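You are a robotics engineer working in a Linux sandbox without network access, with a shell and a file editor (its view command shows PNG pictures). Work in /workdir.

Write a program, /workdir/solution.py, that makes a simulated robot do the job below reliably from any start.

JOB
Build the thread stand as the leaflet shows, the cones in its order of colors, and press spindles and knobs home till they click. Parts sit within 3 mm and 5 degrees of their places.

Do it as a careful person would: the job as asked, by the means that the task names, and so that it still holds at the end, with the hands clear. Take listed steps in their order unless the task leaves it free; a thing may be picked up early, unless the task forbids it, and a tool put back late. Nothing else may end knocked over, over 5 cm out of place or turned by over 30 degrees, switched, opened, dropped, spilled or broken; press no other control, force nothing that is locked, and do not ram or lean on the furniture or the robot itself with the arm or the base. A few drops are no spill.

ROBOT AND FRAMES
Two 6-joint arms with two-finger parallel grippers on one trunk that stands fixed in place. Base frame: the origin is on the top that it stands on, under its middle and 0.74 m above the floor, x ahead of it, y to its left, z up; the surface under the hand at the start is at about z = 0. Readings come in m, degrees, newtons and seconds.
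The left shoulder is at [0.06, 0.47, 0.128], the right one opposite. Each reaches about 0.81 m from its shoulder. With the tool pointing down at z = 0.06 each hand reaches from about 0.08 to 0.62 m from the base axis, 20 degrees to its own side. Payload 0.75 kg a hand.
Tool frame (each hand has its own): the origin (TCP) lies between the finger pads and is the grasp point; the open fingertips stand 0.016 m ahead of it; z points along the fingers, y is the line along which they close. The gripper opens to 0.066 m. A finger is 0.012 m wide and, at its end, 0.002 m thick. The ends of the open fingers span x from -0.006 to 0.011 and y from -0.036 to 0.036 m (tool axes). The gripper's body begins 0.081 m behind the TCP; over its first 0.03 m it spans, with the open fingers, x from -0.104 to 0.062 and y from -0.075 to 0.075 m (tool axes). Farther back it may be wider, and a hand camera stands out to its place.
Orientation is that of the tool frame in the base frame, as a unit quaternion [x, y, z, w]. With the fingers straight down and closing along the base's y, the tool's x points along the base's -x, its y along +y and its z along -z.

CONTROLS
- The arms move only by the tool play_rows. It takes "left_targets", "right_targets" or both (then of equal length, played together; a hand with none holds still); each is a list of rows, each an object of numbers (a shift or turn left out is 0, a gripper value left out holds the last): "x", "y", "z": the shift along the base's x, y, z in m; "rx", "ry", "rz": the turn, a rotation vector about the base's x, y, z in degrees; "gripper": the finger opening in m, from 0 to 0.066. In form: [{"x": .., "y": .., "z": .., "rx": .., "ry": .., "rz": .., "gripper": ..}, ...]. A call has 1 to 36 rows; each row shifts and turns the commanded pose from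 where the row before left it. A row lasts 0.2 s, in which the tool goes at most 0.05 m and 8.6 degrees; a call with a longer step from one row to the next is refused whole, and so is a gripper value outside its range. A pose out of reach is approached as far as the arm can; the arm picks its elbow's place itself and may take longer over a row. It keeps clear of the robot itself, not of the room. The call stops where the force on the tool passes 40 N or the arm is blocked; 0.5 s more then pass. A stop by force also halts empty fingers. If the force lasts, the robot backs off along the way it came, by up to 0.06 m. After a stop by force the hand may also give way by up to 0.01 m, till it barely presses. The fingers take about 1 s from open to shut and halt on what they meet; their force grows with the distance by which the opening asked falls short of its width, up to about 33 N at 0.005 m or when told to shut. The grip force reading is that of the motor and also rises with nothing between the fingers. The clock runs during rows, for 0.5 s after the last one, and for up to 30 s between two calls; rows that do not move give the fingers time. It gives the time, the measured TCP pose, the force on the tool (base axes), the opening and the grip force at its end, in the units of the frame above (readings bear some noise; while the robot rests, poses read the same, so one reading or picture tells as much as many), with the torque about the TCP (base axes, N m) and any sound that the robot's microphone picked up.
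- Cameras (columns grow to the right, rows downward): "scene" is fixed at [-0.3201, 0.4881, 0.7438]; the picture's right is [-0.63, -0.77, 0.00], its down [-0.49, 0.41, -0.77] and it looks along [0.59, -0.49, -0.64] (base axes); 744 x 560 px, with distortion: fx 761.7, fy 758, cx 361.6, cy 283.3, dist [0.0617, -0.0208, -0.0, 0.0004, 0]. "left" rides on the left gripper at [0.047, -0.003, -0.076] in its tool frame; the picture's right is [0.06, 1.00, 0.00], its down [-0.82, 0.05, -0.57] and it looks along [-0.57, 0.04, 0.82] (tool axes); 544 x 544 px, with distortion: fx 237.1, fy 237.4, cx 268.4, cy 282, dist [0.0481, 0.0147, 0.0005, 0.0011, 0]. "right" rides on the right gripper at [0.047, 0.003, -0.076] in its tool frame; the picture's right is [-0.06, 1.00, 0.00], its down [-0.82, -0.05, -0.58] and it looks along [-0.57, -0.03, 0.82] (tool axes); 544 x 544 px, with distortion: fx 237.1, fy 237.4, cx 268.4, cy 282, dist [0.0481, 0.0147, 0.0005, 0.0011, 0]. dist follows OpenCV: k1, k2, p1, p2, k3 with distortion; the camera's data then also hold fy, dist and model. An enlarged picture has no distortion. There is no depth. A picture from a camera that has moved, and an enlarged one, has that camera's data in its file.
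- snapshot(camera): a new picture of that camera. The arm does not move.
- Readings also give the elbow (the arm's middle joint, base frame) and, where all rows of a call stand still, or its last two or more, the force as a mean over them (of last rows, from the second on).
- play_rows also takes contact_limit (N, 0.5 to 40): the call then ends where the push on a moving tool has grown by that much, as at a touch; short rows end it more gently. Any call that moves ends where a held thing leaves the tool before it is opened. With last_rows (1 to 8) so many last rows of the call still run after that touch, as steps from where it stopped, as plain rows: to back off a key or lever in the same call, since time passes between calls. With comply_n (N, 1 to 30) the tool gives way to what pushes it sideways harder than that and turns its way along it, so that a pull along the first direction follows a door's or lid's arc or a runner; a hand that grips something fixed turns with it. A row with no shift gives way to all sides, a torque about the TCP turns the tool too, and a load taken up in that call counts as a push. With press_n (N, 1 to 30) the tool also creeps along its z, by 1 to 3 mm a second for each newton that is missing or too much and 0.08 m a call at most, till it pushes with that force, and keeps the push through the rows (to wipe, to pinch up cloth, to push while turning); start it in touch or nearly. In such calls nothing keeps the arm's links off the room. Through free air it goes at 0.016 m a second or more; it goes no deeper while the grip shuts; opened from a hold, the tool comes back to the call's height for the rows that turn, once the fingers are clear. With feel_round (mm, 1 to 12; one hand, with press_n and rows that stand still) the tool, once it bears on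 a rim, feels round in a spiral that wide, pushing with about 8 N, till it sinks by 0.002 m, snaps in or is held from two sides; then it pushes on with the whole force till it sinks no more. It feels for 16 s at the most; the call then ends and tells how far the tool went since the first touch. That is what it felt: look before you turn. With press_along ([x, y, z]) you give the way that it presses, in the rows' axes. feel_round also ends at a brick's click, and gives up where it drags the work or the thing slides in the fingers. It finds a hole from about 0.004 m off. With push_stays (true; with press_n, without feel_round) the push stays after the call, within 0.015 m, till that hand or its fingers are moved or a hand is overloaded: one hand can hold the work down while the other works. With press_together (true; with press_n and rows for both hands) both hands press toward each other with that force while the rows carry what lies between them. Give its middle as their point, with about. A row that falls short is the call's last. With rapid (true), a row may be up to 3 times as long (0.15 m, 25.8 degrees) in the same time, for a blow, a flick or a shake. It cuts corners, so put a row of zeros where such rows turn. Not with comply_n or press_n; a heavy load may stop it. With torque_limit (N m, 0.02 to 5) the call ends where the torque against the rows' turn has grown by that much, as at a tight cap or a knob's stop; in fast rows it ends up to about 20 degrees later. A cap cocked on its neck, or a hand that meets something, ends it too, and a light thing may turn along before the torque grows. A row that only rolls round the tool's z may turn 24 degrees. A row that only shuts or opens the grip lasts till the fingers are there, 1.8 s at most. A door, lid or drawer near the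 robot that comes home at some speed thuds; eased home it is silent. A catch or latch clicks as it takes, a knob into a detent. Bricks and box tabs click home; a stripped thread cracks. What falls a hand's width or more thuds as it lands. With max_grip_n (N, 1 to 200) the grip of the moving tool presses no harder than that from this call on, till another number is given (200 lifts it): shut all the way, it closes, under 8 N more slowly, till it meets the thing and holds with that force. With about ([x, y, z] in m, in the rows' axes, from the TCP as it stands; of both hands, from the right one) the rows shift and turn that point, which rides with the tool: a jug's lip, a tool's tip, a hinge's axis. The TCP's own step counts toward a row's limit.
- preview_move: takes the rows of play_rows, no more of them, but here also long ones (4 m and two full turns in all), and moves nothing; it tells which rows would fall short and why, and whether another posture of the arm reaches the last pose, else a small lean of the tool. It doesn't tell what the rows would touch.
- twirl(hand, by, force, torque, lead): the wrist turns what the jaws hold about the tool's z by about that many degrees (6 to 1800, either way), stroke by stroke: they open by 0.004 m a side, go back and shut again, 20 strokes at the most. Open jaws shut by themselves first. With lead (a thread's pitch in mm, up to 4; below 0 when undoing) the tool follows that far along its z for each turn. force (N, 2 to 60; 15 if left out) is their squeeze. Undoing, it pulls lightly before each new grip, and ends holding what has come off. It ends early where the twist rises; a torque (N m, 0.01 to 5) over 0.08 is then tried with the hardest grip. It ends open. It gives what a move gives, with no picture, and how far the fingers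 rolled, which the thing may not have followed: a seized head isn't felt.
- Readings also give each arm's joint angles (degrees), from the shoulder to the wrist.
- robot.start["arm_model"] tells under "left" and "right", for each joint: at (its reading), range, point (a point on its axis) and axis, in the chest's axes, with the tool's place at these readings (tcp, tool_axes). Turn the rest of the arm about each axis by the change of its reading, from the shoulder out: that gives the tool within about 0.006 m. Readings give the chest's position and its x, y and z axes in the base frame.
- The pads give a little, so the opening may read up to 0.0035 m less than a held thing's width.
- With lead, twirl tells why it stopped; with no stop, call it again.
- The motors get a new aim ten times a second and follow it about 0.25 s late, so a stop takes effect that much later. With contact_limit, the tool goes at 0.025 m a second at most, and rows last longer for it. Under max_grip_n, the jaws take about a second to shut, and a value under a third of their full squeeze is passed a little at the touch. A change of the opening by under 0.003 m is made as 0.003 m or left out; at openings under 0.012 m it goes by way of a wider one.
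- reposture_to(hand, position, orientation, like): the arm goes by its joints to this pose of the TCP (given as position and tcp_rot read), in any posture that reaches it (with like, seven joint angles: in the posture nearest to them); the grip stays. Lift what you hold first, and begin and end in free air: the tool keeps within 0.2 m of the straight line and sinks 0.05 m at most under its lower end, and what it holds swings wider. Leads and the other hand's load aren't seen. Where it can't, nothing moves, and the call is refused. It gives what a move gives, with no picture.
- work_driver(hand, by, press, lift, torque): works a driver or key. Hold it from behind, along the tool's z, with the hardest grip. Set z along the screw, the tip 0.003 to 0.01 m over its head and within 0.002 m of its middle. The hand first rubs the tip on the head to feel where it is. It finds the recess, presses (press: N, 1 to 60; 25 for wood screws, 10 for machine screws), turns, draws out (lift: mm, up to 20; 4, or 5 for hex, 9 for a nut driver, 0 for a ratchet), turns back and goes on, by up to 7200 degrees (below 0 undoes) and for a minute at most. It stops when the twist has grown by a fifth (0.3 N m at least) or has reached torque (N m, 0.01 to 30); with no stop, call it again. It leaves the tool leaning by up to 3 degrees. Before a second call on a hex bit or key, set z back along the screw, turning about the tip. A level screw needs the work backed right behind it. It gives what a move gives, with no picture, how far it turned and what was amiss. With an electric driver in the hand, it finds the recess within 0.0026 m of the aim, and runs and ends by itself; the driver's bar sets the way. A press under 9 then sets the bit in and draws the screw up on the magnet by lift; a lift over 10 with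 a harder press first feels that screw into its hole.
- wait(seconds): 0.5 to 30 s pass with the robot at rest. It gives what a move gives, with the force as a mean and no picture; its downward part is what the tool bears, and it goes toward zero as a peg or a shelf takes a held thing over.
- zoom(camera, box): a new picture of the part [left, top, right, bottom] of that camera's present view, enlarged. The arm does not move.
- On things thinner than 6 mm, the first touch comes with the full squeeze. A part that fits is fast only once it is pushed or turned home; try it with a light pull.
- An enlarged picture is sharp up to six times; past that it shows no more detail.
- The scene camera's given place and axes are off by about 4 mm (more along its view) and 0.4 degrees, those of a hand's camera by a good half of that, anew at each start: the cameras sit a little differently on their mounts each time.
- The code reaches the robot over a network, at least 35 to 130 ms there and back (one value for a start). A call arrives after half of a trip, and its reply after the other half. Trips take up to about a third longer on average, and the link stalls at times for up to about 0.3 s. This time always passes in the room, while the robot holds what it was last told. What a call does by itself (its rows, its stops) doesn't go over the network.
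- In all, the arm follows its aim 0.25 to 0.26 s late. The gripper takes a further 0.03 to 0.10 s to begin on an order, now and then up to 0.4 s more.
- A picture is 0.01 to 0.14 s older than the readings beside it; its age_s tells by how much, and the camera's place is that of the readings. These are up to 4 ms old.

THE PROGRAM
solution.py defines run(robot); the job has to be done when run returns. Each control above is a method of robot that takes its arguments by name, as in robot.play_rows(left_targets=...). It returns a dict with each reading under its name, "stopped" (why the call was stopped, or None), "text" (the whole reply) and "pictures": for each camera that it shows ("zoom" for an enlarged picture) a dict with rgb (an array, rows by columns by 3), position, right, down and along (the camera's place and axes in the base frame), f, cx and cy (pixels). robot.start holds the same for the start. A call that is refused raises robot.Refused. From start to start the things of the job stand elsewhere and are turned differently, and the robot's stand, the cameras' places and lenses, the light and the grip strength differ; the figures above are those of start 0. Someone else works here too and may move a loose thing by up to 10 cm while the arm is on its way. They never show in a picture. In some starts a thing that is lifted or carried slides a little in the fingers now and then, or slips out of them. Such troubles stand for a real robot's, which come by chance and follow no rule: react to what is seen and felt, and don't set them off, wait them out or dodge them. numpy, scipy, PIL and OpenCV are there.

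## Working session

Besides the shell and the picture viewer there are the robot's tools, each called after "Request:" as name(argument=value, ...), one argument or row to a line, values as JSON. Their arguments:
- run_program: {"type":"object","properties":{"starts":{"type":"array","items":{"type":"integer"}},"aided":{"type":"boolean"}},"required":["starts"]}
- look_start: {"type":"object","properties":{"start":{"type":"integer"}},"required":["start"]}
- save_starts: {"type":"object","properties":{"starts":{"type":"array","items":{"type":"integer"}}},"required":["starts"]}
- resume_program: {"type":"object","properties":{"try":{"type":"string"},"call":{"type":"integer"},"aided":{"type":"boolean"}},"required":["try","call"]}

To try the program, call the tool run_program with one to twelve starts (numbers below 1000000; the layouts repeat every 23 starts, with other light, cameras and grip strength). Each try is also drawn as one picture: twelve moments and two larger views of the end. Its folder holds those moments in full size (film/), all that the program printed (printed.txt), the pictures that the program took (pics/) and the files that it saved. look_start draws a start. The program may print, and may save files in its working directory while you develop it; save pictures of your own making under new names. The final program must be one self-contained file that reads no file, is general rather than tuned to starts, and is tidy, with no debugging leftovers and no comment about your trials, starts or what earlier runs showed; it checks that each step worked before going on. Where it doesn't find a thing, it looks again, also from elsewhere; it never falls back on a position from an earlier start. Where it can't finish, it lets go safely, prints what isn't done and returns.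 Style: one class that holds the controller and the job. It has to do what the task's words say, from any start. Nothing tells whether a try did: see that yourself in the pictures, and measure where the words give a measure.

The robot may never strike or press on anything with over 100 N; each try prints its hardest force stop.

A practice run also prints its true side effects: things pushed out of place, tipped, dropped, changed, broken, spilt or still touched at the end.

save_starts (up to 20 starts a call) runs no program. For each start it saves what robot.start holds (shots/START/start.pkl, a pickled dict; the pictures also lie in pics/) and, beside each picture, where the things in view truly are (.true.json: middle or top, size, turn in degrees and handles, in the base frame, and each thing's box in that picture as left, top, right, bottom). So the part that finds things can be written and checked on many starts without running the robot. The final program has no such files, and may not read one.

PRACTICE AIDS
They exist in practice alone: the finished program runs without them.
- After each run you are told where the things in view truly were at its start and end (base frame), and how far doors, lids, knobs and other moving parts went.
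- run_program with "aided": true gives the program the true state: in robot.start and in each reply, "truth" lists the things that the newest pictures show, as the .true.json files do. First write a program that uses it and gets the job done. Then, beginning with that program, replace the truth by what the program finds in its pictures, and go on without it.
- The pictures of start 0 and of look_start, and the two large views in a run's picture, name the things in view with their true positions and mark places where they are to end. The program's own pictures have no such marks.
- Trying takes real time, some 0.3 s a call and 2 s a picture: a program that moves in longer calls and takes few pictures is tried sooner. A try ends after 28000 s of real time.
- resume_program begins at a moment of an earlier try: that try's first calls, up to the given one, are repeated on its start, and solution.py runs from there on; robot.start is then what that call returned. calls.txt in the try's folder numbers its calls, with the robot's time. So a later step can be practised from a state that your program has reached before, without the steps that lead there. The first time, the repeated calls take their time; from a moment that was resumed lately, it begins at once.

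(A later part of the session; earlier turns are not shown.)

```bash
cd /workdir && cat src/45* src/60*
```

```text
def evidence(view, colour, screen):
    """The view, with pictures that are high on a thing of that colour; a rod is known as a light streak."""
    light = np.float32(coloured(view, colour)) if colour else np.log(view.colours[..., 2] + 20) / 0.15
    view, mm = masked(view, screen), 0.001 * view.f / view.pose[2, 3]
    light, kernel = cv2.GaussianBlur(light, (0, 0), 0.8 * mm), np.ones((int(3 * mm) | 1,) * 2)
    view.inner, view.outer = cv2.dilate(light, kernel), cv2.erode(light, kernel)
    view.seeds = np.argwhere((light - cv2.blur(light, (int((120 if colour else 30) * mm),) * 2) > 0.4) & (view.free > 0))[:, ::-1]
    view.seeds = view.seeds[in_workspace(on_level(view, view.seeds, 0.03)) & (rays(view, view.seeds)[:, 2] < -0.55)]
    return view


def likeness(views, kind, middles, axes):
    """How well rollers with those middles and axes stand out in the views, judged on lines across them."""
    _, half, radius = ROLLER[kind]
    along, weights = np.r_[np.linspace(-0.88, 0.88, 9), -1, 1], np.r_[np.ones(9), -2, -2]
    hits, looks, shadow = 0, 4, 0.005 if kind in ("pad", "bar") else 0.0015
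    for view in views:
        sight = unit(middles - view.pose[:3, 3])
        across, facing = unit(np.cross(axes, sight)), np.abs((axes * sight).sum(1, keepdims=True))
        straight, cap = half * np.sqrt(1.0001 - facing ** 2), radius * facing + 1e-4
        width = radius * np.sqrt(1 - np.clip((np.abs(along) * (straight + cap) - straight) / cap, 0, 0.88) ** 2)
        lines = (middles[:, None] + (along * half)[:, None] * axes[:, None]
                 + (along * cap + (0.0035 + shadow) * np.trunc(along))[..., None] * np.cross(sight, across)[:, None])
        rises, shown = [], sight @ view.pose[:3, 2:3] > 0.4
        for side in (-across[:, None], across[:, None]):
            inner, outer = (project(view, lines + (width + extra)[..., None] * side) for extra in (-0.004, shadow))
            rises.append(sample(view.inner, inner) - sample(view.outer, outer))
            shown = shown & (sample(view.free, inner, cv2.INTER_NEAREST) > 0) & (sample(view.free, outer, cv2.INTER_NEAREST) > 0)
        hits, looks = hits + (np.clip(np.minimum(*rises), 0, 1) * shown) @ weights, looks + shown[:, :9].sum(1)
    return hits / looks


def roller_poses(views, kind, balls, around, within, luck):
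    """Groups of poses of a part that may lie any way up, the likeliest first, found by drawing many and bettering the best.

    The part is expected to lie about that near to a point, outside the balls, and to rest on them or on the table."""
    middle, half, radius = ROLLER[kind]
    points = np.concatenate([np.zeros((0, 3))] + [
        on_level(view, view.seeds[luck.integers(len(view.seeds), size=n)], 0.004 + luck.exponential(0.02, (n, 1)).clip(0, 0.15))
        for view in views for n in [30000 // len(views)] if len(view.seeds)])
    points = points[np.linalg.norm(points[:, :2] - around[:2], axis=1) < 2 * within + half]
    if len(points) < 20:
        return []
    axes = unit(luck.normal(size=points.shape) * np.array([(1, 1, 0), (1, 1, 0), (1, 1, 0.3), (1, 1, 1), (0.01, 0.01, 1)])[luck.integers(5, size=len(points))])
    middles, size, tree = points + luck.uniform(-0.5, 0.5, (len(points), 1)) * half * axes, max(half, radius), cKDTree(balls[:, :3])
    for step in (0.01, 0.008, 0.006, 0.004, 0.003, 0.002, 0.001, 0):
        lowest = half * np.abs(axes[:, 2]) + (0.005 if kind == "bar" else radius * np.hypot(*axes.T[:2])) - 0.001
        middles[:, 2] = np.maximum(middles[:, 2], lowest)
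        distance, nearest = tree.query(middles[:, None] + half * np.linspace(-0.9, 0.9, 7)[:, None] * axes[:, None], distance_upper_bound=0.06)
        gaps = distance - np.r_[balls[:, 3], 0][nearest]
        afloat = np.clip(np.minimum(middles[:, 2] - lowest, gaps.min(1) - radius - 0.002), 0, 0.01)
        far = np.linalg.norm(middles[:, :2] - around[:2], axis=1) / within
        scores = likeness(views, kind, middles, axes) - (gaps < 0).mean(1) - 20 * afloat - 0.15 * np.minimum(far, 1.4) ** 2
        if step == 0.01:
            order = np.argsort(-scores)[:4000]
            cells = (middles[order, :2] // 0.04) @ (1, 100)
            best = order[np.sort(np.concatenate([np.flatnonzero(cells == cell)[:15] for cell in set(cells)]))][:200]
        else:
            best = scores.reshape(-1, 20).argmax(1) + 20 * np.arange(len(scores) // 20)
        middles, axes, scores = (np.repeat(values[best], 20, 0) for values in (middles, axes, scores))
        shakes = step * luck.random((len(axes), 1)) * (np.arange(len(axes)) % 20 > 0)[:, None]
        middles = middles + shakes * (0.6 * luck.normal(size=axes.shape) + half / 0.03 * axes * luck.normal(size=shakes.shape))
        axes = unit(axes + 0.6 * shakes / size * luck.normal(size=axes.shape))
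    groups = []
    for k in 20 * np.argsort(-scores[::20])[:(scores[::20] > 0.2).sum()]:
        group = next((group for group in groups if np.linalg.norm(middles[k] - middles[group[0]]) < 0.025 + half / 2), None)
        if group is None:
            groups.append([k])
            if len(groups) < 5: LOG("  likely", kind, round(scores[k], 2), middles[k] * 1e3, axes[k])  # dev
        elif all(np.linalg.norm(middles[k] - middles[j]) + size * np.linalg.norm(np.cross(axes[k], axes[j])) > min(0.006, size / 2) for j in group):
            group.append(k)
    return [[frame(middles[k], axis_frame(kind, way * axes[k])) @ frame(-middle * UP) for k in group[:8] for way in (1, -1)] for group in groups]


def best_roller(views, kind, poses, screen, solid):
    """The best fit of a part to the views from any of the poses; it is judged view by view, as they differ a little."""
    middle, half, radius = ROLLER[kind]
    swing, pivot = 0.005 / max(half, radius), middle * UP
    spread = np.array([0.005, 0.005, 0.005, 0.1 if kind == "bar" else swing, swing, swing * (kind == "bar")])

    def possible(pose):
        own = carry_balls(pose, BALLS[kind])
        return bottom(own) > -0.008 and (gap_to_balls(own, solid) > -0.008 or (kind in RODS and abs(pose[2, 2]) > 0.99))

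    def fitted(poses):
        fits = [fit_pose(views, kind, T, spread, (0.008, 0.004, 0.002), pivot, screen) for T in poses]
        return sorted((fit for fit in fits if possible(fit.pose)), key=lambda fit: -fit.count)[:4]

    fits = fitted(poses)
    if fits and half > 0.04:
        along, ways = (np.eye(3)[0], [fits[0].pose]) if kind == "bar" else (UP, [fits[0].pose, reverse(kind, fits[0].pose)])
        fits = fits[:2] + fitted([T @ frame(d * along) for T in ways for d in np.arange(-0.5 * half, 0.5 * half, 0.008)])
    for fit in fits:
        singles = [fit_pose([view], kind, fit.pose, spread * (0.3, 0.3, 0.3, 0.1, 0.1, 0.1), (0.003, 0.0015, 0.0007, 0.0005), pivot, screen) for view in views]
        due = [max(single.shown, 0.7 * len(model_edges(kind, carry(inverse(fit.pose), view.pose[:3, 3])))) for single, view in zip(singles, views)]
        fit.share = sum(single.count for single in singles) / sum(due)
        LOG("    fit", kind, round(fit.share, 2), [(round(s.share, 2), s.count) for s in singles], carry(fit.pose, pivot) * 1e3, fit.pose[:3, 2]) if VERBOSE else 0  # dev
    return max(fits, key=lambda fit: fit.share, default=Record(pose=poses[0], share=0.0))


def hold_changes(kind, pose, pivot):
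    """Poses to which a held part may have slid, or swung about the pivot, each with a doubt, the likeliest first; it hardly swings uphill."""
    middle, length = ROLLER[kind][0] * UP, 2 * ROLLER[kind][0]
    sinks = np.arange(-3, (length - pivot[2]) / 0.005 + 1) * 0.005 if kind in RODS else (-0.004, 0, 0.005, 0.01, 0.015)
    changes = []
    for swing in np.arange(-14, 15) * 0.07:
        swung = pose @ frame(pivot, turn_y(swing)) @ frame(-pivot)
        doubt = min(0.6 * abs(swing), 0.25) + 40 * max((carry(swung, middle) - carry(pose, middle))[2], 0)
        changes += [(doubt + min(8 * abs(sink), 0.12), swung @ frame(-sink * UP)) for sink in sinks]
    return sorted(changes, key=lambda change: change[0])


def reverse(kind, pose):
    return pose @ frame(2 * ROLLER[kind][0] * UP, turn_y(np.pi))


def axis_frame(kind, axis):
    """The axes of a part with that long or turning axis, its y level."""
    R = turn_z(np.arctan2(axis[1], axis[0])) @ turn_y(np.arccos(np.clip(axis[2], -1, 1)))
    return R @ turn_y(-np.pi / 2) if kind == "bar" else R


def resting_pose(kind, spot, R):
    """The pose of a part that is turned so and touches the table, its middle over the spot."""
    T = frame(spot, R) @ frame(-ROLLER[kind][0] * UP)
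    if kind not in TURNED:
        return shifted(T, -bottom(carry_balls(T, BALLS[kind])) * UP)
    return shifted(T, (max(r * np.hypot(*R[:2, 2]) - z * R[2, 2] for z, r in TURNED[kind].outline) / 1000 - T[2, 3]) * UP)

    # ---- Finding things

    def gone(self, name, view):
        """Whether the view shows bare table where the map has the thing."""
        points = self.balls([name])[:, :3]
        shown = in_sight(view, points, self.screen(name)) & (unit(view.pose[:3, 3] - points)[:, 2] > 0.7)
        return shown.mean() > 0.3 and sample(coloured(view, "table"), project(view, points[shown]), cv2.INTER_NEAREST).mean() > 0.5

    def guesses(self, name, views):
        """Poses at which the views show the thing's colour and the map has nothing of that colour."""
        thing = self.things[name]
        known = self.balls(n for n, other in self.things.items() if not other.lost and (other.colour == thing.colour or n == "leaflet"))
        for view in views:
            coloured(view, thing.colour)
        views = [masked(view, known) for view in views]
        if thing.kind == "pad":
            return [shifted(T, -0.01 * UP) for T in flat_shapes(views, "dark", 0.01, 0.024, [0], 0.45)]
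        if thing.kind in TURNED:
            z, least, most = {"cone": (0.035, 4e-4, 9e-3), "knob": (0.01, 1e-4, 1.5e-3)}[thing.kind]
            points = [(-rays(view, pixel)[2], on_level(view, pixel, z)) for view in views for pixel in blobs(view, thing.colour, z, least, most)]
            return [frame(p - z * UP) for _, p in sorted(points, key=lambda p: -p[0])]
        z, half, origin = {"base": (BASE_TOP, (0.168, 0.042), (0, 0.006, 0)), "rack": (RACK_TOP, (0.067, 0.0445), (0, 0, -RACK_TOP)),
                           "bar": (REST_TOP + 0.009, (0.16, 0.011), (0, 0, -0.009))}[thing.kind]
        shapes = flat_shapes(views, thing.colour, z, half, np.radians(np.arange(0, 180, 3)), 0.35)
        return [T @ frame(R=turn_z(a)) @ frame(origin) for T in shapes for a in ((0, np.pi) if name == "base" else (0,))]

    def spot(self, name, views):
        """Looks for a lost thing in wide views and notes where it is."""
        kind, screen, fits = self.things[name].kind, self.screen(name), []
        for T in self.guesses(name, views)[:6] + ([] if self.things[name].local is None else [self.pose(name)]):
            points = carry(T, BALLS[kind][:, :3])
            best = sorted(views, key=lambda v: -in_sight(v, points, screen).mean() * unit(v.pose[:3, 3] - T[:3, 3])[2])[:2]
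            spread = (0.008, 0.008, 0.001, 0, 0, 0 if kind in TURNED else 0.04)
            fits += [fit_pose([view], kind, T, spread, (0.008, 0.004, 0.002, 0.001), screen=screen) for view in best]
            if max(fit.share * (fit.count > 40) for fit in fits) > 0.8:
                break
        fit = max(fits, key=lambda f: f.share * (f.count > 25), default=None)
        if fit and fit.share > {"knob": 0.3, "pad": 0.4, "cone": 0.5}.get(kind, 0.65) and fit.count > 25:
            self.note(name, fit.pose)
            LOG("spotted", name, fit.pose[:3, 3] * 1e3, round(fit.share, 2), fit.count)  # dev
            if name == "bar" and self.things["rest"].lost:
                self.note("rest", shifted(fit.pose, -fit.pose[2, 3] * UP))

    def notice(self, views):
        """Checks the map against wide views, and looks in them for all that is lost."""
        if self.things["leaflet"].lost:
            leaflet = max(filter(None, map(spot_leaflet, views)), key=lambda found: found.share, default=None)
            if leaflet:
                self.note("leaflet", leaflet.pose)
                self.order = leaflet.order
        for name, thing in self.things.items():
            if thing.colour and thing.on is None and not thing.lost and self.pose(name)[2, 2] > 0.95:
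                if not thing.lost and any(self.gone(name, view) for view in views): LOG("GONE", name, self.pose(name)[:3, 3] * 1e3)  # dev
                thing.lost = any(self.gone(name, view) for view in views)
        for name, thing in self.things.items():
            if thing.colour and thing.lost and not thing.stray:
                self.spot(name, views)

    def outlook(self, hand, goal):
        """A wide view from a tool frame, or None if the hand cannot get there."""
        try:
            self.park(HANDS[hand == "left"])
            self.travel(hand, goal, opening=OPEN, rest=2)
        except RuntimeError:
            return None
        return self.look(hand)

    def viewpoints(self, point, distance):
        """Hands and tool frames whose camera sees the point from that far, the handiest first."""
        found, balls = [], self.scenery()
        for hand in HANDS:
            for heading, lean in product(np.radians(np.arange(-180, 180, 20)), (0, -0.35, 0.35)):
                R = tool_axes(heading, lean)
                T = frame(point - R @ (self.arm[hand].mount[:3, 3] + distance * SIGHT), R)
                strain = self.strain(hand, T) + 3 * abs(lean)
                if strain < 6 and T[2, 3] > CRUISE + 0.02 and self.gap(hand, self.solve(hand, T), balls, hand_boxes(OPEN)) > 0.02:
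                    found.append((strain, hand, T))
        return [entry[1:] for entry in sorted(found, key=lambda entry: entry[0])]

    def stock_rack(self):
        """Tells the posts in the rack from the spindles by their outlines, each in the view that shows it best."""
        rods, close = [name for name, thing in self.things.items() if thing.kind in RODS], []
        tall = [int(self.things[name].kind == "post") for name in rods]
        stands = self.viewpoints(self.pose("rack")[:3, 3] + 0.09 * UP, 0.3)
        for hand, T in stands[:12:2] + stands[12::5][:6]:
            view = self.outlook(hand, T)
            self.notice([view] if view else [])
            if view and not self.things["rack"].lost:
                feet = carry(self.pose("rack"), [(x, y, RACK_FLOOR) for x, y in RACK_HOLES])
                close.append(self.look(hand, np.r_[feet, feet + 0.171 * UP]))
                fits = [[max((fit_pose([shot], kind, frame(foot), (0.003, 0.003, 0.001, 0, 0, 0), (0.004, 0.002, 0.001)) for shot in close),
                             key=lambda fit: fit.share) for kind in RODS] for foot in feet]
                fits.sort(key=lambda pair: pair[1].share - pair[0].share)
                LOG("rack", [(round(a.share, 2), round(b.share, 2)) for a, b in fits])  # dev
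                if all(pair[k].share > max(0.41 - 0.01 * len(close), pair[1 - k].share + 0.05) for pair, k in zip(fits, tall)):
                    for name, pair, k in zip(rods, fits, tall):
                        self.note(name, pair[k].pose, "rack")
                    return
        raise RuntimeError("the rods in the rack could not be told apart")

    def missing(self):
        """The lost things that are still worth a search."""
        return [name for name, thing in self.things.items()
                if thing.lost and self.searches[name] < 2 and (thing.colour or thing.local is not None or name == "leaflet")]

    def survey(self):
        """Looks over the whole table with both hands."""
        views = [self.outlook(hand, frame((x, SIDE[hand] * y, 0.28), tool_axes(0, np.radians(lean)))) for hand in HANDS[::-1] for x, y, lean in OUTLOOKS]
        self.notice([view for view in views if view])
        self.search()
        for name in ("leaflet", "rack"):
            if self.things[name].lost:
                raise RuntimeError(f"the {name} was not found")
        self.stock_rack()

    def search(self):
        """Looks from place after place, nearest to where a lost thing was last seen first, till nothing is lost."""
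        places = [(x, y, heading) for x in (0.06, 0.17, 0.28, 0.39, 0.5)
                  for y, heading in ((-0.42, 0.3), (-0.28, -0.5), (-0.12, 0.6), (0.0, 0.0), (0.12, -0.6), (0.28, 0.5), (0.42, -0.3))]
        mistaken = []
        while self.missing() and places:
            known = [self.pose(name)[:2, 3] for name in self.missing() if self.things[name].local is not None]
            places.sort(key=lambda place: min([np.linalg.norm(place[:2] - last) for last in known], default=0))
            x, y, heading = places.pop(0)
            hand = HANDS[y < 0]
            frames = [frame((x, y, 0.26) - 0.15 * R[:, 2] * (1, 1, 0), R) for R in (tool_axes(heading, lean) for lean in (0, 0.25, 0.5))]
            goal = next((T for T in frames if self.strain(hand, T) < 4), None)
            view = None if goal is None else self.outlook(hand, goal)
            if view:
                self.notice([view])
                suspects = [(name, self.suspect(name, view, mistaken)) for name in self.missing() if self.things[name].kind in ROLLER]
                for name, suspect in suspects:
                    if suspect and self.things[name].lost and not self.inspect(name, view, suspect):
                        mistaken.append((name, carry_balls(suspect.pose, BALLS[self.things[name].kind])))
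        self.searches.update(self.missing())

    def likely_poses(self, name, views, around, within, mistaken=()):
        """Groups of poses at which the views show something like a part that may lie any way up."""
        thing = self.things[name]
        alike = [n for n, other in self.things.items() if not other.lost and n not in ("base", "rack", "rest")
                 and (n == "leaflet" or thing.colour in (None, other.colour))]
        strip = BRIM if thing.kind in RODS else STRIP[:len(STRIP) * (thing.colour == "dark")]
        clutter = np.concatenate([self.fixtures, self.balls(alike), carry_balls(self.pose("base"), strip), *(balls for n, balls in mistaken if n == name)])
        return roller_poses([evidence(view, thing.colour, clutter) for view in views], thing.kind, self.screen(name), around, within, self.luck)

    def usual_poses(self, name, view):
        """Where a lost part may stand upright: in a free seat or a hole of the rack near its last place, or on the table."""
        thing = self.things[name]
        seats = [self.seat(thing.kind, hole) for hole in self.holes(thing.kind) if not self.part_at(thing.kind, hole)]
        seats += [self.pose("rack") @ frame((x, y, RACK_FLOOR)) for x, y in RACK_HOLES if thing.kind in RODS]
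        seats = [T for T in seats if thing.local is not None and np.linalg.norm((T - self.pose(name))[:2, 3]) < 0.03]
        return [[T] for T in seats + (self.guesses(name, [view])[:1] if thing.colour else [])]

    def fit_closely(self, name, hand, poses, close=()):
        """Enlarges the place of the first pose and fits a part to that and to earlier close views."""
        kind = self.things[name].kind
        close = [*close, self.close_up(hand, carry_balls(poses[0], BALLS[kind]) + (0, 0, 0, 0.012 + ROLLER[kind][1] / 5))]
        fit = best_roller(close, kind, poses, self.screen(name), self.balls(["base", "rack"]))
        LOG("inspected", name, len(close), round(fit.share, 2), carry(fit.pose, ROLLER[kind][0] * UP) * 1e3, fit.pose[:3, 2])  # dev
        return Record(pose=fit.pose, share=fit.share, close=close)

    def suspect(self, name, view, mistaken):
        """The best fit of a lost part to enlargements of what is like it in the present view, or None."""
        kind, best = self.things[name].kind, None
        around, within = (np.array([0.3, 0, 0]), 1.0) if self.things[name].local is None else (self.pose(name)[:3, 3], 0.25)
        taken = np.concatenate([self.screen(name, "base", "rack", "rest"), *(balls for n, balls in mistaken if n == name)])
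        for poses in self.usual_poses(name, view) + self.likely_poses(name, [view], around, within, mistaken)[:3]:
            if in_sight(view, fronts(view.pose[:3, 3], carry_balls(poses[0], BALLS[kind])), taken).mean() > 0.5:
                fit = self.fit_closely(name, view.camera, poses)
                best = fit if fit.share > (best.share if best else 0.42) else best
                if fit.share > 0.65:
                    break
        return best

    def inspect(self, name, view, fit):
        """Looks at a suspect from two more sides, and notes its pose if it is the lost part; tells whether it is."""
        kind, views = self.things[name].kind, [view]
        middle, half, _ = ROLLER[kind]
        for hand, T in self.viewpoints(carry(fit.pose, middle * UP), 0.21 + half / 2):
            eye, at = (T @ self.arm[hand].mount)[:3, 3], carry(fit.pose, middle * UP)
            if (len(views) < 3 and fit.share > 0.3 and all(unit(eye - at) @ unit(other.pose[:3, 3] - at) < 0.88 for other in views)
                    and blocked(eye, fronts(eye, carry_balls(fit.pose, BALLS[kind])), self.screen(name, "base", "rack", "rest")).mean() < 0.3):
                views += filter(None, [self.outlook(hand, T)])
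                if len(views) > len(fit.close):
                    others = self.likely_poses(name, views, at, 0.02)[:1]
                    fit = self.fit_closely(name, hand, [fit.pose, *(T for poses in others for T in poses)], fit.close)
        if fit.share < (0.7, 0.5, 0.44)[len(views) - 1]:
            return False
        self.note(name, max(self.alike(kind, fit.pose), key=lambda T: T[2, 2]))
        self.things[name].stray = True
        self.claim_seat(name)
        self.notice(views)
        return True

    @staticmethod
    def alike(kind, pose):
        """The pose, and its reverse if the part is the same both ways up."""
        return [pose] + [reverse(kind, pose)] * (kind in ("spindle", "pad"))
```

```bash
cd /workdir && cat src/50*
```

```text
class ThreadStand:
    """The controller of both arms and the job."""

    def __init__(self, robot):
        self.robot, self.state = robot, robot.start
        self.lens = robot.start["pictures"]
        self.arm = {hand: self.new_arm(hand) for hand in HANDS}
        self.things = {name: Record(kind=kind, colour=colour, on=None, local=None, lost=True, stray=False, hole=None, home=False) for name, kind, colour in THINGS}
        self.order = None
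        self.fixtures = np.concatenate([TRUNK, *(carry_balls(frame(arm.shoulder * (1, 1, 0)), FOOT) for arm in self.arm.values())])
        for hand in HANDS:
            self.rebase(hand)
        self.clicks, self.offers, self.searches = 0, 0, Counter()
        self.luck, self.unrest, self.shunned = np.random.default_rng(0), 0.0, []

    # ---- Arms

    def new_arm(self, hand):
        picture = self.lens[hand]
        arm = Record(shoulder=np.add(self.state["arm_model"][hand]["point"][1], self.state["chest position"]).round(3),
                     zero=np.zeros(6), calibration=np.zeros(12))
        arm.told_mount = arm.mount = inverse(self.reading(hand)) @ self.camera_frame(picture)
        return arm

    @staticmethod
    def camera_frame(picture):
        u, _, vt = np.linalg.svd(np.stack([picture["right"], picture["down"], picture["along"]], 1))
        return frame(picture["position"], u @ vt)

    def reading(self, hand):
        return frame(self.state[hand + "_position"], Rotation.from_quat(self.state[hand + "_tcp_rot"]).as_matrix())

    def joints(self, hand):
        """The true joint angles: those read, plus each joint's calibrated zero."""
        arm = self.arm[hand]
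        return arm_angles(arm.shoulder, self.reading(hand)) + arm.zero

    def tool(self, hand, q=None):
        return arm_points(self.arm[hand].shoulder, self.joints(hand) if q is None else q)[2]

    def solve(self, hand, T):
        """Joint angles for a tool frame, or None beyond the arm's reach."""
        q = arm_angles(self.arm[hand].shoulder, T)
        return q if (q > JOINT_LOW).all() and (q < JOINT_HIGH).all() else None

    def play(self, hand, rows, **options):
        try:
            self.state = self.robot.play_rows(**{hand + "_targets": rows}, **options)
        except self.robot.Refused as refusal:
            raise RuntimeError(f"a move was refused ({refusal})")
        self.clicks += any(line.startswith("heard") and ("snap" in line or "click" in line) for line in self.state["text"].splitlines())
        if self.state["stopped"]:
            self.rebase(hand)
        return self.state["stopped"]

    def drive(self, hand, path, rest=0, opening=None, push=None, touching=False, **options):
        """Takes up the joints' slack and runs through joint angles, one row each, aiming ahead by friction and sag.

        push is a (point, force) that the hand is to exert at the end."""
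        arm = self.arm[hand]
        start = anchor = self.joints(hand)
        way, rows = np.zeros(6), []
        taut = start + np.clip(path[0] - start, *np.radians([-0.06, 0.06]))
        for q in path if push else [taut, taut, *path]:
            moving = np.abs(q - anchor) > np.radians(0.05)
            way, anchor = np.where(moving, np.sign(q - anchor), way), np.where(moving, q, anchor)
            aim = q + way * FRICTION + self.sag(hand, q)
            if push:
                aim += joint_torques(arm.shoulder, q, *push) / STIFFNESS
            last, arm.command = arm.command, self.tool(hand, aim - arm.zero)
            step = np.r_[arm.command[:3, 3] - last[:3, 3], np.degrees(turn_vector(arm.command[:3, :3] @ last[:3, :3].T))]
            n = int(np.ceil(max(np.linalg.norm(step[:3]) / 0.049, np.linalg.norm(step[3:]) / 8.4, 1e-6)))
            rows += [dict(zip(("x", "y", "z", "rx", "ry", "rz"), map(float, step / n)))] * n
        if opening is not None:
            rows[0] = dict(rows[0], gripper=float(opening))
        rows += [{}] * rest
        stopped = None
        while rows and not stopped:
            stopped, rows = self.play(hand, rows[:36], **options), rows[36:]
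        if stopped and not (push or touching or "left the tool" in stopped):
            raise RuntimeError(f"the {hand} hand met something ({stopped})")
        q = self.joints(hand)
        ahead = aim - q - self.sag(hand, q)
        if not (stopped or push or touching):
            stuck = (len(path) < 3) & (way * (q - start) < np.radians(0.04))
            due = np.where(way == 0, np.clip(ahead, -FRICTION, FRICTION), way * (FRICTION - stuck * np.radians(0.12)))
            gain = np.where(np.abs(due - ahead) > np.radians(0.8), 0.8, arm.doubt)
            arm.command, arm.doubt = self.tool(hand, aim + gain * (due - ahead) - arm.zero), max(0.35, 0.7 * arm.doubt)
        return stopped

    def rebase(self, hand):
        """Takes the commanded pose to be the one that holds the arm where it is."""
        arm, q = self.arm[hand], self.joints(hand)
        arm.command, arm.doubt = self.tool(hand, q + self.sag(hand, q) - arm.zero), 1.0

    def sag(self, hand, q):
        return SAG * joint_torques(self.arm[hand].shoulder, q, self.tool(hand, q)[:3, 3], UP)

    def glide(self, hand, goal, speed=0.05, **options):
        """Moves the tool along a straight line to a frame."""
        T = self.tool(hand)
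        shift, swing = goal[:3, 3] - T[:3, 3], turn_vector(goal[:3, :3] @ T[:3, :3].T)
        n = int(np.ceil(max(np.linalg.norm(shift), 0.25 * np.linalg.norm(swing), 1e-6) / (0.2 * speed)))
        path = [arm_angles(self.arm[hand].shoulder, frame(T[:3, 3] + s * shift, turn(s * swing) @ T[:3, :3])) for s in np.arange(1, n + 1) / n]
        return self.drive(hand, path, **options)

    def steer(self, hand, goal, points, **options):
        """One short step that brings points of the tool to where the goal frame has them, moving only the joints that are worth their jitter."""
        shoulder, q, T, points = self.arm[hand].shoulder, self.joints(hand), self.tool(hand), np.atleast_2d(points)
        at, shift, swing = carry(T, points), np.diag([1, 1, 0.4]), np.diag([0.04, 0.04, 0.01])
        J = np.array([joint_torques(shoulder, q, p, force) for p in at for force in shift]
                     + [joint_torques(shoulder, q, at[0], np.zeros(3), moment) for moment in swing])
        due = np.r_[((carry(goal, points) - at) @ shift).ravel(), swing @ turn_vector(goal[:3, :3] @ T[:3, :3].T)]
        steps = [np.linalg.lstsq(J * used, due, rcond=None)[0] * used for used in list(product((0, 1), repeat=6))[1:]]
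        step = min(steps, key=lambda s: ((J @ s - due) ** 2).sum() + ((J * np.hypot(JITTER * (s != 0), 0.1 * s)) ** 2).sum())
        LOG("    steer", self.miss(hand, goal, points).mean(0) * 1e3, np.degrees(step)) if VERBOSE else 0  # dev
        return self.drive(hand, [q + step], **options)

    def miss(self, hand, goal, points):
        return carry(self.tool(hand), points) - carry(goal, points)

    def settle(self, hand, goal, points, within, tries=10):
        """Nudges the tool till points of it lie where the goal frame has them, judged mainly across the table."""
        for _ in range(tries):
            if np.linalg.norm(self.miss(hand, goal, points) * (1, 1, 0.35), axis=-1).max() < within:
                break
            self.steer(hand, goal, points)

    def grip(self, hand, opening):
        self.play(hand, [{"gripper": float(opening)}])
        return self.width(hand)

    def pinch(self, hand, opening):
        """Closes on something soft to just that opening, anew if the fingers come to rest elsewhere."""
        for _ in range(5):
            self.grip(hand, opening)
            for _ in range(2):
                self.play(hand, [{}] * 3)
            LOG("  pinch", self.width(hand) * 1e3, self.state[hand + "_finger_force"])  # dev
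            if abs(self.width(hand) - opening) < 0.0013:
                break
            self.grip(hand, opening + 0.012)
        return self.width(hand)

    # ---- The map of things

    def pose(self, name):
        """The frame of a thing or of a hand. A thing's own is kept relative to what it is on."""
        if name is None or name in HANDS:
            return np.eye(4) if name is None else self.tool(name)
        return self.pose(self.things[name].on) @ self.things[name].local

    def note(self, name, T, on=None):
        thing = self.things[name]
        thing.on, thing.local, thing.lost = on, inverse(self.pose(on)) @ T, False

    def lose(self, name):
        """Takes a part to be astray: anywhere near its place on the map, and any way up."""
        thing = self.things[name]
        self.note(name, self.pose(name))
        thing.lost, thing.stray, thing.hole, thing.home = True, True, None, False

    def held(self, hand):
        return next((name for name, thing in self.things.items() if thing.on == hand), None)

    def balls(self, names):
        known = [carry_balls(self.pose(name), BALLS[self.things[name].kind]) for name in names if self.things[name].local is not None]
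        return np.concatenate(known + [np.zeros((0, 4))])

    def screen(self, *names):
        """The balls of all that may hide these things."""
        return self.balls(name for name, thing in self.things.items() if name not in names and not thing.lost)

    # ---- Keeping clear

    def scenery(self, without=(), floor=0.0):
        """The balls of all that stands on the table and rises above the floor."""
        balls = np.r_[self.fixtures, self.balls(n for n, thing in self.things.items() if n not in without and thing.on not in HANDS)]
        return balls[balls[:, 2] + balls[:, 3] > floor + 0.003]

    def arm_balls(self, hand):
        """The balls of an arm and its load, with room to spare."""
        elbow, wrist, T = arm_points(self.arm[hand].shoulder, self.joints(hand))
        return np.concatenate([balls_between(self.arm[hand].shoulder, elbow, 0.06), balls_between(elbow, wrist, 0.06), balls_between(wrist, T[:3, 3], 0.06),
                               [[*carry(T, (0, 0, -0.1)), 0.13]], self.balls(filter(None, [self.held(hand)]))])

    def gap(self, hand, q, balls, boxes, load=None, floor=0.0):
        """The least distance of the arm, its hand and its load from the balls, and of the hand's body from the floor."""
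        shoulder = self.arm[hand].shoulder
        elbow, wrist, T = arm_points(shoulder, q)
        far = balls[np.linalg.norm(balls[:, :3] - shoulder, axis=1) > 0.17]
        gaps = [gap_to_boxes(boxes, T, balls), undersides(boxes, T)[-4:].min() - floor,
                gap_to_link(shoulder, elbow, 0.035, far), gap_to_link(elbow, wrist, 0.032, far)]
        if load is not None:
            gaps.append(gap_to_balls(carry_balls(T, load), balls))
        return min(gaps)

    def load(self, hand):
        thing = self.things.get(self.held(hand))
        return thing and carry_balls(thing.local, BALLS[thing.kind])

    def width(self, hand):
        return min(self.state[hand + "_grip_width"], OPEN)

    def route(self, hand, goal, opening=None, margin=0.02):
        """Joint angles of a clear way to the goal's joint angles, or None."""
        arm, start = self.arm[hand], self.joints(hand)
        balls, load = np.r_[self.scenery(), self.arm_balls(HANDS[hand == "left"])], self.load(hand)
        boxes = hand_boxes(max(self.width(hand), opening or 0))

        def lowest(T):
            return min(undersides(boxes, T).min(), 9 if load is None else bottom(carry_balls(T, load)))

        ends = [(self.tool(hand, q)[:3, 3], self.gap(hand, q, balls, boxes, load), lowest(self.tool(hand, q))) for q in (start, goal)]

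        def raised(q, z, inward):
            T = self.tool(hand, q)
            T[:2, 3] += inward * unit((arm.shoulder - T[:3, 3])[:2])
            T[2, 3] = max(T[2, 3], z)
            return np.clip(arm_angles(arm.shoulder, T), JOINT_LOW, JOINT_HIGH)

        def clear(a, b):
            for s in np.random.default_rng(0).permutation(np.linspace(0, 1, int(np.abs(b - a) @ (0.6, 0.6, 0.5, 0.25, 0.25, 0.12) / 0.012) + 2)):
                q = a + s * (b - a)
                T = self.tool(hand, q)
                need = min([margin] + [gap - 0.002 + 0.1 * np.linalg.norm(T[:3, 3] - end) for end, gap, _ in ends])
                height = min([CRUISE] + [z - 0.004 + 0.7 * np.linalg.norm(T[:2, 3] - end[:2]) for end, _, z in ends])
                if lowest(T) < height or self.gap(hand, q, balls, boxes, load) < need:
                    return False
            return True

        if clear(start, goal):
            return [goal]
        low = min(end[2] for end, _, _ in ends)
        for inward in (0.0, 0.06, -0.06, 0.12):
            for z in np.arange(low + 0.04, 0.43, 0.03):
                a, b = raised(start, z, inward), raised(goal, z, inward)
                if clear(a, b) and clear(start, a) and clear(b, goal):
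                    return [a, b, goal]
        rng = np.random.default_rng(1)
        trees = ([[start]], [[goal]])
        for n in range(400):
            mine, theirs = trees[n % 2], trees[1 - n % 2]
            branch = mine[rng.integers(len(mine))]
            T = self.tool(hand, branch[-1] + rng.normal(0, (0, 0, 0, 0.1, 0.1, 0.5)))
            q = self.solve(hand, shifted(T, rng.normal((0, 0, 0.03), 0.05)))
            if q is not None and clear(branch[-1], q):
                mine.append(branch + [q])
                other = min(theirs, key=lambda b: np.abs(b[-1] - q) @ (0.6, 0.6, 0.5, 0.25, 0.25, 0.12))
                if clear(q, other[-1]):
                    way = mine[-1] + other[::-1]
                    return (way[::-1] if n % 2 else way)[1:]
        return None

    def travel(self, hand, goal, opening=None, rest=1):
        """Goes to a tool frame by a clear way."""
        q = self.solve(hand, goal)
        way = None if q is None else self.route(hand, q, opening)
        if way is None:
            raise RuntimeError(f"no clear way for the {hand} hand")
        speed, path, before = 0.026 if self.held(hand) else 0.04, [], self.joints(hand)
        for after in way:
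            frames = [self.tool(hand, before + s * (after - before)) for s in np.linspace(0, 1, 5)]
            rows = sum(max(np.linalg.norm(a[:3, 3] - b[:3, 3]) / speed, np.linalg.norm(turn_vector(a[:3, :3] @ b[:3, :3].T)) / 0.125)
                       for a, b in zip(frames, frames[1:]))
            if rows > 0.02:
                n = int(np.ceil(rows)) + 2
                shares = np.cumsum(np.minimum(np.minimum(np.arange(n), np.arange(n)[::-1]) + 1, 3))
                path += [before + s * (after - before) for s in shares / shares[-1]]
                before = after
        stopped = self.drive(hand, path or [q], rest=rest, opening=opening)
        if stopped or np.linalg.norm(self.tool(hand)[:3, 3] - goal[:3, 3]) > 0.02:
            raise RuntimeError(f"the {hand} hand did not get there ({stopped})")

    def park(self, hand):
        goal = frame((0.26, SIDE[hand] * 0.53, 0.27), tool_axes(SIDE[hand] * 0.2))
        if np.linalg.norm(self.tool(hand)[:3, 3] - goal[:3, 3]) > 0.03:
            self.travel(hand, goal, rest=0)

    # ---- Cameras

    def look(self, camera, points=None, border=0.1):
        """A picture free of distortion, enlarged to the points if any are given."""
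        lens = self.lens[camera]
        size = np.array(lens["rgb"].shape[1::-1], float)
        box = np.r_[0, 0, size]
        if points is not None:
            pose = self.camera_frame(lens) if camera == "scene" else self.tool(camera) @ self.arm[camera].mount
            c = carry(inverse(pose), points)
            n = c[:, :2] / np.maximum(c[:, 2:], 0.3 * np.linalg.norm(c, axis=1, keepdims=True))
            r2 = (n ** 2).sum(1, keepdims=True)
            k1, k2 = lens.get("dist", (0, 0))[:2]
            pixels = np.clip(n * (1 + k1 * r2 + k2 * r2 ** 2) * lens["f"] + (lens["cx"], lens["cy"]), 0, size)
            half = size * np.clip((np.ptp(pixels, axis=0) / size).max() * (1 + 2 * border), 1 / 6, 1) / 2
            middle = np.clip((pixels.min(0) + pixels.max(0)) / 2, half, size - half)
            box = np.clip(np.r_[middle - half, middle + half], 0, np.r_[size, size])
        picture = self.robot.zoom(camera=camera, box=[round(float(b), 1) for b in box])["pictures"]["zoom"]
        return self.make_view(camera, picture)

    def make_view(self, camera, picture):
        view = new_view(picture["rgb"])
        view.camera, view.f, view.centre, view.pose = camera, picture["f"], np.array([picture["cx"], picture["cy"]]), self.camera_frame(picture)
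        if camera in HANDS:
            arm = self.arm[camera]
            view.read_joints = arm_angles(arm.shoulder, frame(self.reading(camera)[:3, 3], view.pose[:3, :3] @ arm.told_mount[:3, :3].T))
            view.tool = self.tool(camera, view.read_joints + arm.zero)
            view.pose = view.tool @ arm.mount
            w = self.width(camera) / 2
            for s in (-1, 1):
                corners = [(x, s * (w + y), z) for z, xs, ys in FINGER for x in xs for y in ys]
                outline = np.clip(project(view, carry(view.tool, corners)), -3e4, 3e4).astype(np.int32)
                cv2.fillConvexPoly(view.free, cv2.convexHull(outline), 0)
        return view

    # ---- Calibration

    def find_base(self):
        """Notes the base's rough pose, from high above or from the scene camera."""
        for hand, x, y, heading in (("left", 0.22, 0.1, 0.0), ("right", 0.22, -0.1, 0.0), ("left", 0.12, 0.12, -0.3),
                                    ("right", 0.3, -0.13, 0.3), ("left", 0.3, 0.16, -0.3), ("right", 0.12, -0.14, 0.3)):
            self.park(HANDS[hand == "left"])
            self.travel(hand, frame((x, y, 0.29), tool_axes(heading)))
            for camera in (hand, "scene"):
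                fit = spot_base(self.look(camera))
                if fit:
                    return self.note("base", level_pose((*fit.pose[:2, 3], yaw_of(fit.pose)), BASE_TOP))
        raise RuntimeError("the base was not found")

    def calibration_frames(self, hand):
        """Tool frames that show the base with the wrist set in many ways."""
        shoulder, side = self.arm[hand].shoulder, SIDE[hand]
        for heading, lean, tip, height, aside in ((0, 0, 0, 0.22, 0.04), (75, 0, 0, 0.22, 0.03), (-60, 0, 0, 0.22, 0.05), (0, 0, 0, 0.3, 0.1),
                                                  (-30, 25, 0, 0.22, 0.0), (-70, 35, 0, 0.22, -0.04), (-120, 0, 0, 0.22, 0.05), (-60, 10, 25, 0.22, 0.0),
                                                  (-60, 10, -25, 0.22, 0.0), (20, -15, 0, 0.22, 0.03), (-90, 15, 0, 0.27, 0.0), (-10, 30, 0, 0.24, 0.08)):
            R = turn_z(side * np.radians(heading)) @ turn(np.radians([tip, 0, 0])) @ tool_axes(0, np.radians(lean))
            sight = R @ unit(np.array([-0.2, 0, 1.0]))
            target = self.pose("base")[:3, 3] + (0, side * aside, 0)
            T = frame(target + sight * (height - BASE_TOP) / sight[2] + 0.03 * R[:, 0] * (-1, -1, 0), R)
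            T[0, 3] = np.clip(T[0, 3], 0.08, 0.36)
            for _ in range(8):
                if self.solve(hand, T) is not None:
                    yield T
                    break
                T = shifted(T, 0.015 * unit((shoulder - T[:3, 3]) * (1, 1, 0)))

    def calibrate(self):
        """Finds each joint's zero and each camera's seat from many views of the base."""
        shots = []
        corners = [(x, y, 0) for x in (-0.18, 0.18) for y in (-0.06, 0.05)]
        for hand in HANDS:
            self.park(HANDS[hand == "left"])
            for T in self.calibration_frames(hand):
                try:
                    self.travel(hand, T, rest=2)
                except RuntimeError:
                    continue
                view = self.look(hand, carry(self.pose("base"), corners))
                fit = spot_base(view)
                if fit:
                    shots.append(Record(hand=hand, q=view.read_joints, base=inverse(view.pose) @ fit.pose,
                                        root=np.linalg.cholesky(np.linalg.inv(fit.cover + np.diag(np.square([2e-4] * 3 + [8e-4] * 3)))).T))
                    misfits = self.fit_arms(shots)
        if shots:
            shots = [shot for shot, misfit in zip(shots, misfits) if misfit < 15]
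        if min(sum(s.hand == hand for s in shots) for hand in HANDS) < 4:
            raise RuntimeError("too few views of the base to calibrate the arms")
        self.fit_arms(shots)

    def fit_arms(self, shots):
        """Fits the zeros, the cameras' seats and the base's pose to the shots; tells how badly each shot fits."""
        spread = np.tile([0.015, 0.008, 0.008, 0.025, 0.025, 0.025, 0.0025, 0.0025, 0.0025, 0.004, 0.004, 0.004], 2)
        first = {hand: 12 * k for k, hand in enumerate(HANDS)}

        def mount(x, hand):
            return self.arm[hand].told_mount @ frame(x[first[hand] + 6:][:3], turn(x[first[hand] + 9:][:3]))

        def misses(x):
            mounts, base, out = {hand: mount(x, hand) for hand in HANDS}, inverse(level_pose(x[24:], BASE_TOP)), [x[:24] / spread]
            for s in shots:
                D = base @ self.tool(s.hand, s.q + x[first[s.hand]:][:6]) @ mounts[s.hand] @ s.base
                out.append(s.root @ np.r_[D[:3, 3], cv2.Rodrigues(D[:3, :3])[0].ravel()])
            return np.concatenate(out)

        base = self.pose("base")
        x = np.r_[self.arm["left"].calibration, self.arm["right"].calibration, base[:2, 3], yaw_of(base)]
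        fit = least_squares(misses, x, x_scale=0.01, loss="soft_l1", f_scale=2.5, max_nfev=25)
        self.note("base", level_pose(fit.x[24:], BASE_TOP))
        for hand, arm in self.arm.items():
            arm.calibration = fit.x[first[hand]:][:12]
            arm.zero, arm.mount = arm.calibration[:6], mount(fit.x, hand)
        return np.abs(fit.fun[24:].reshape(-1, 6)).max(1)
```

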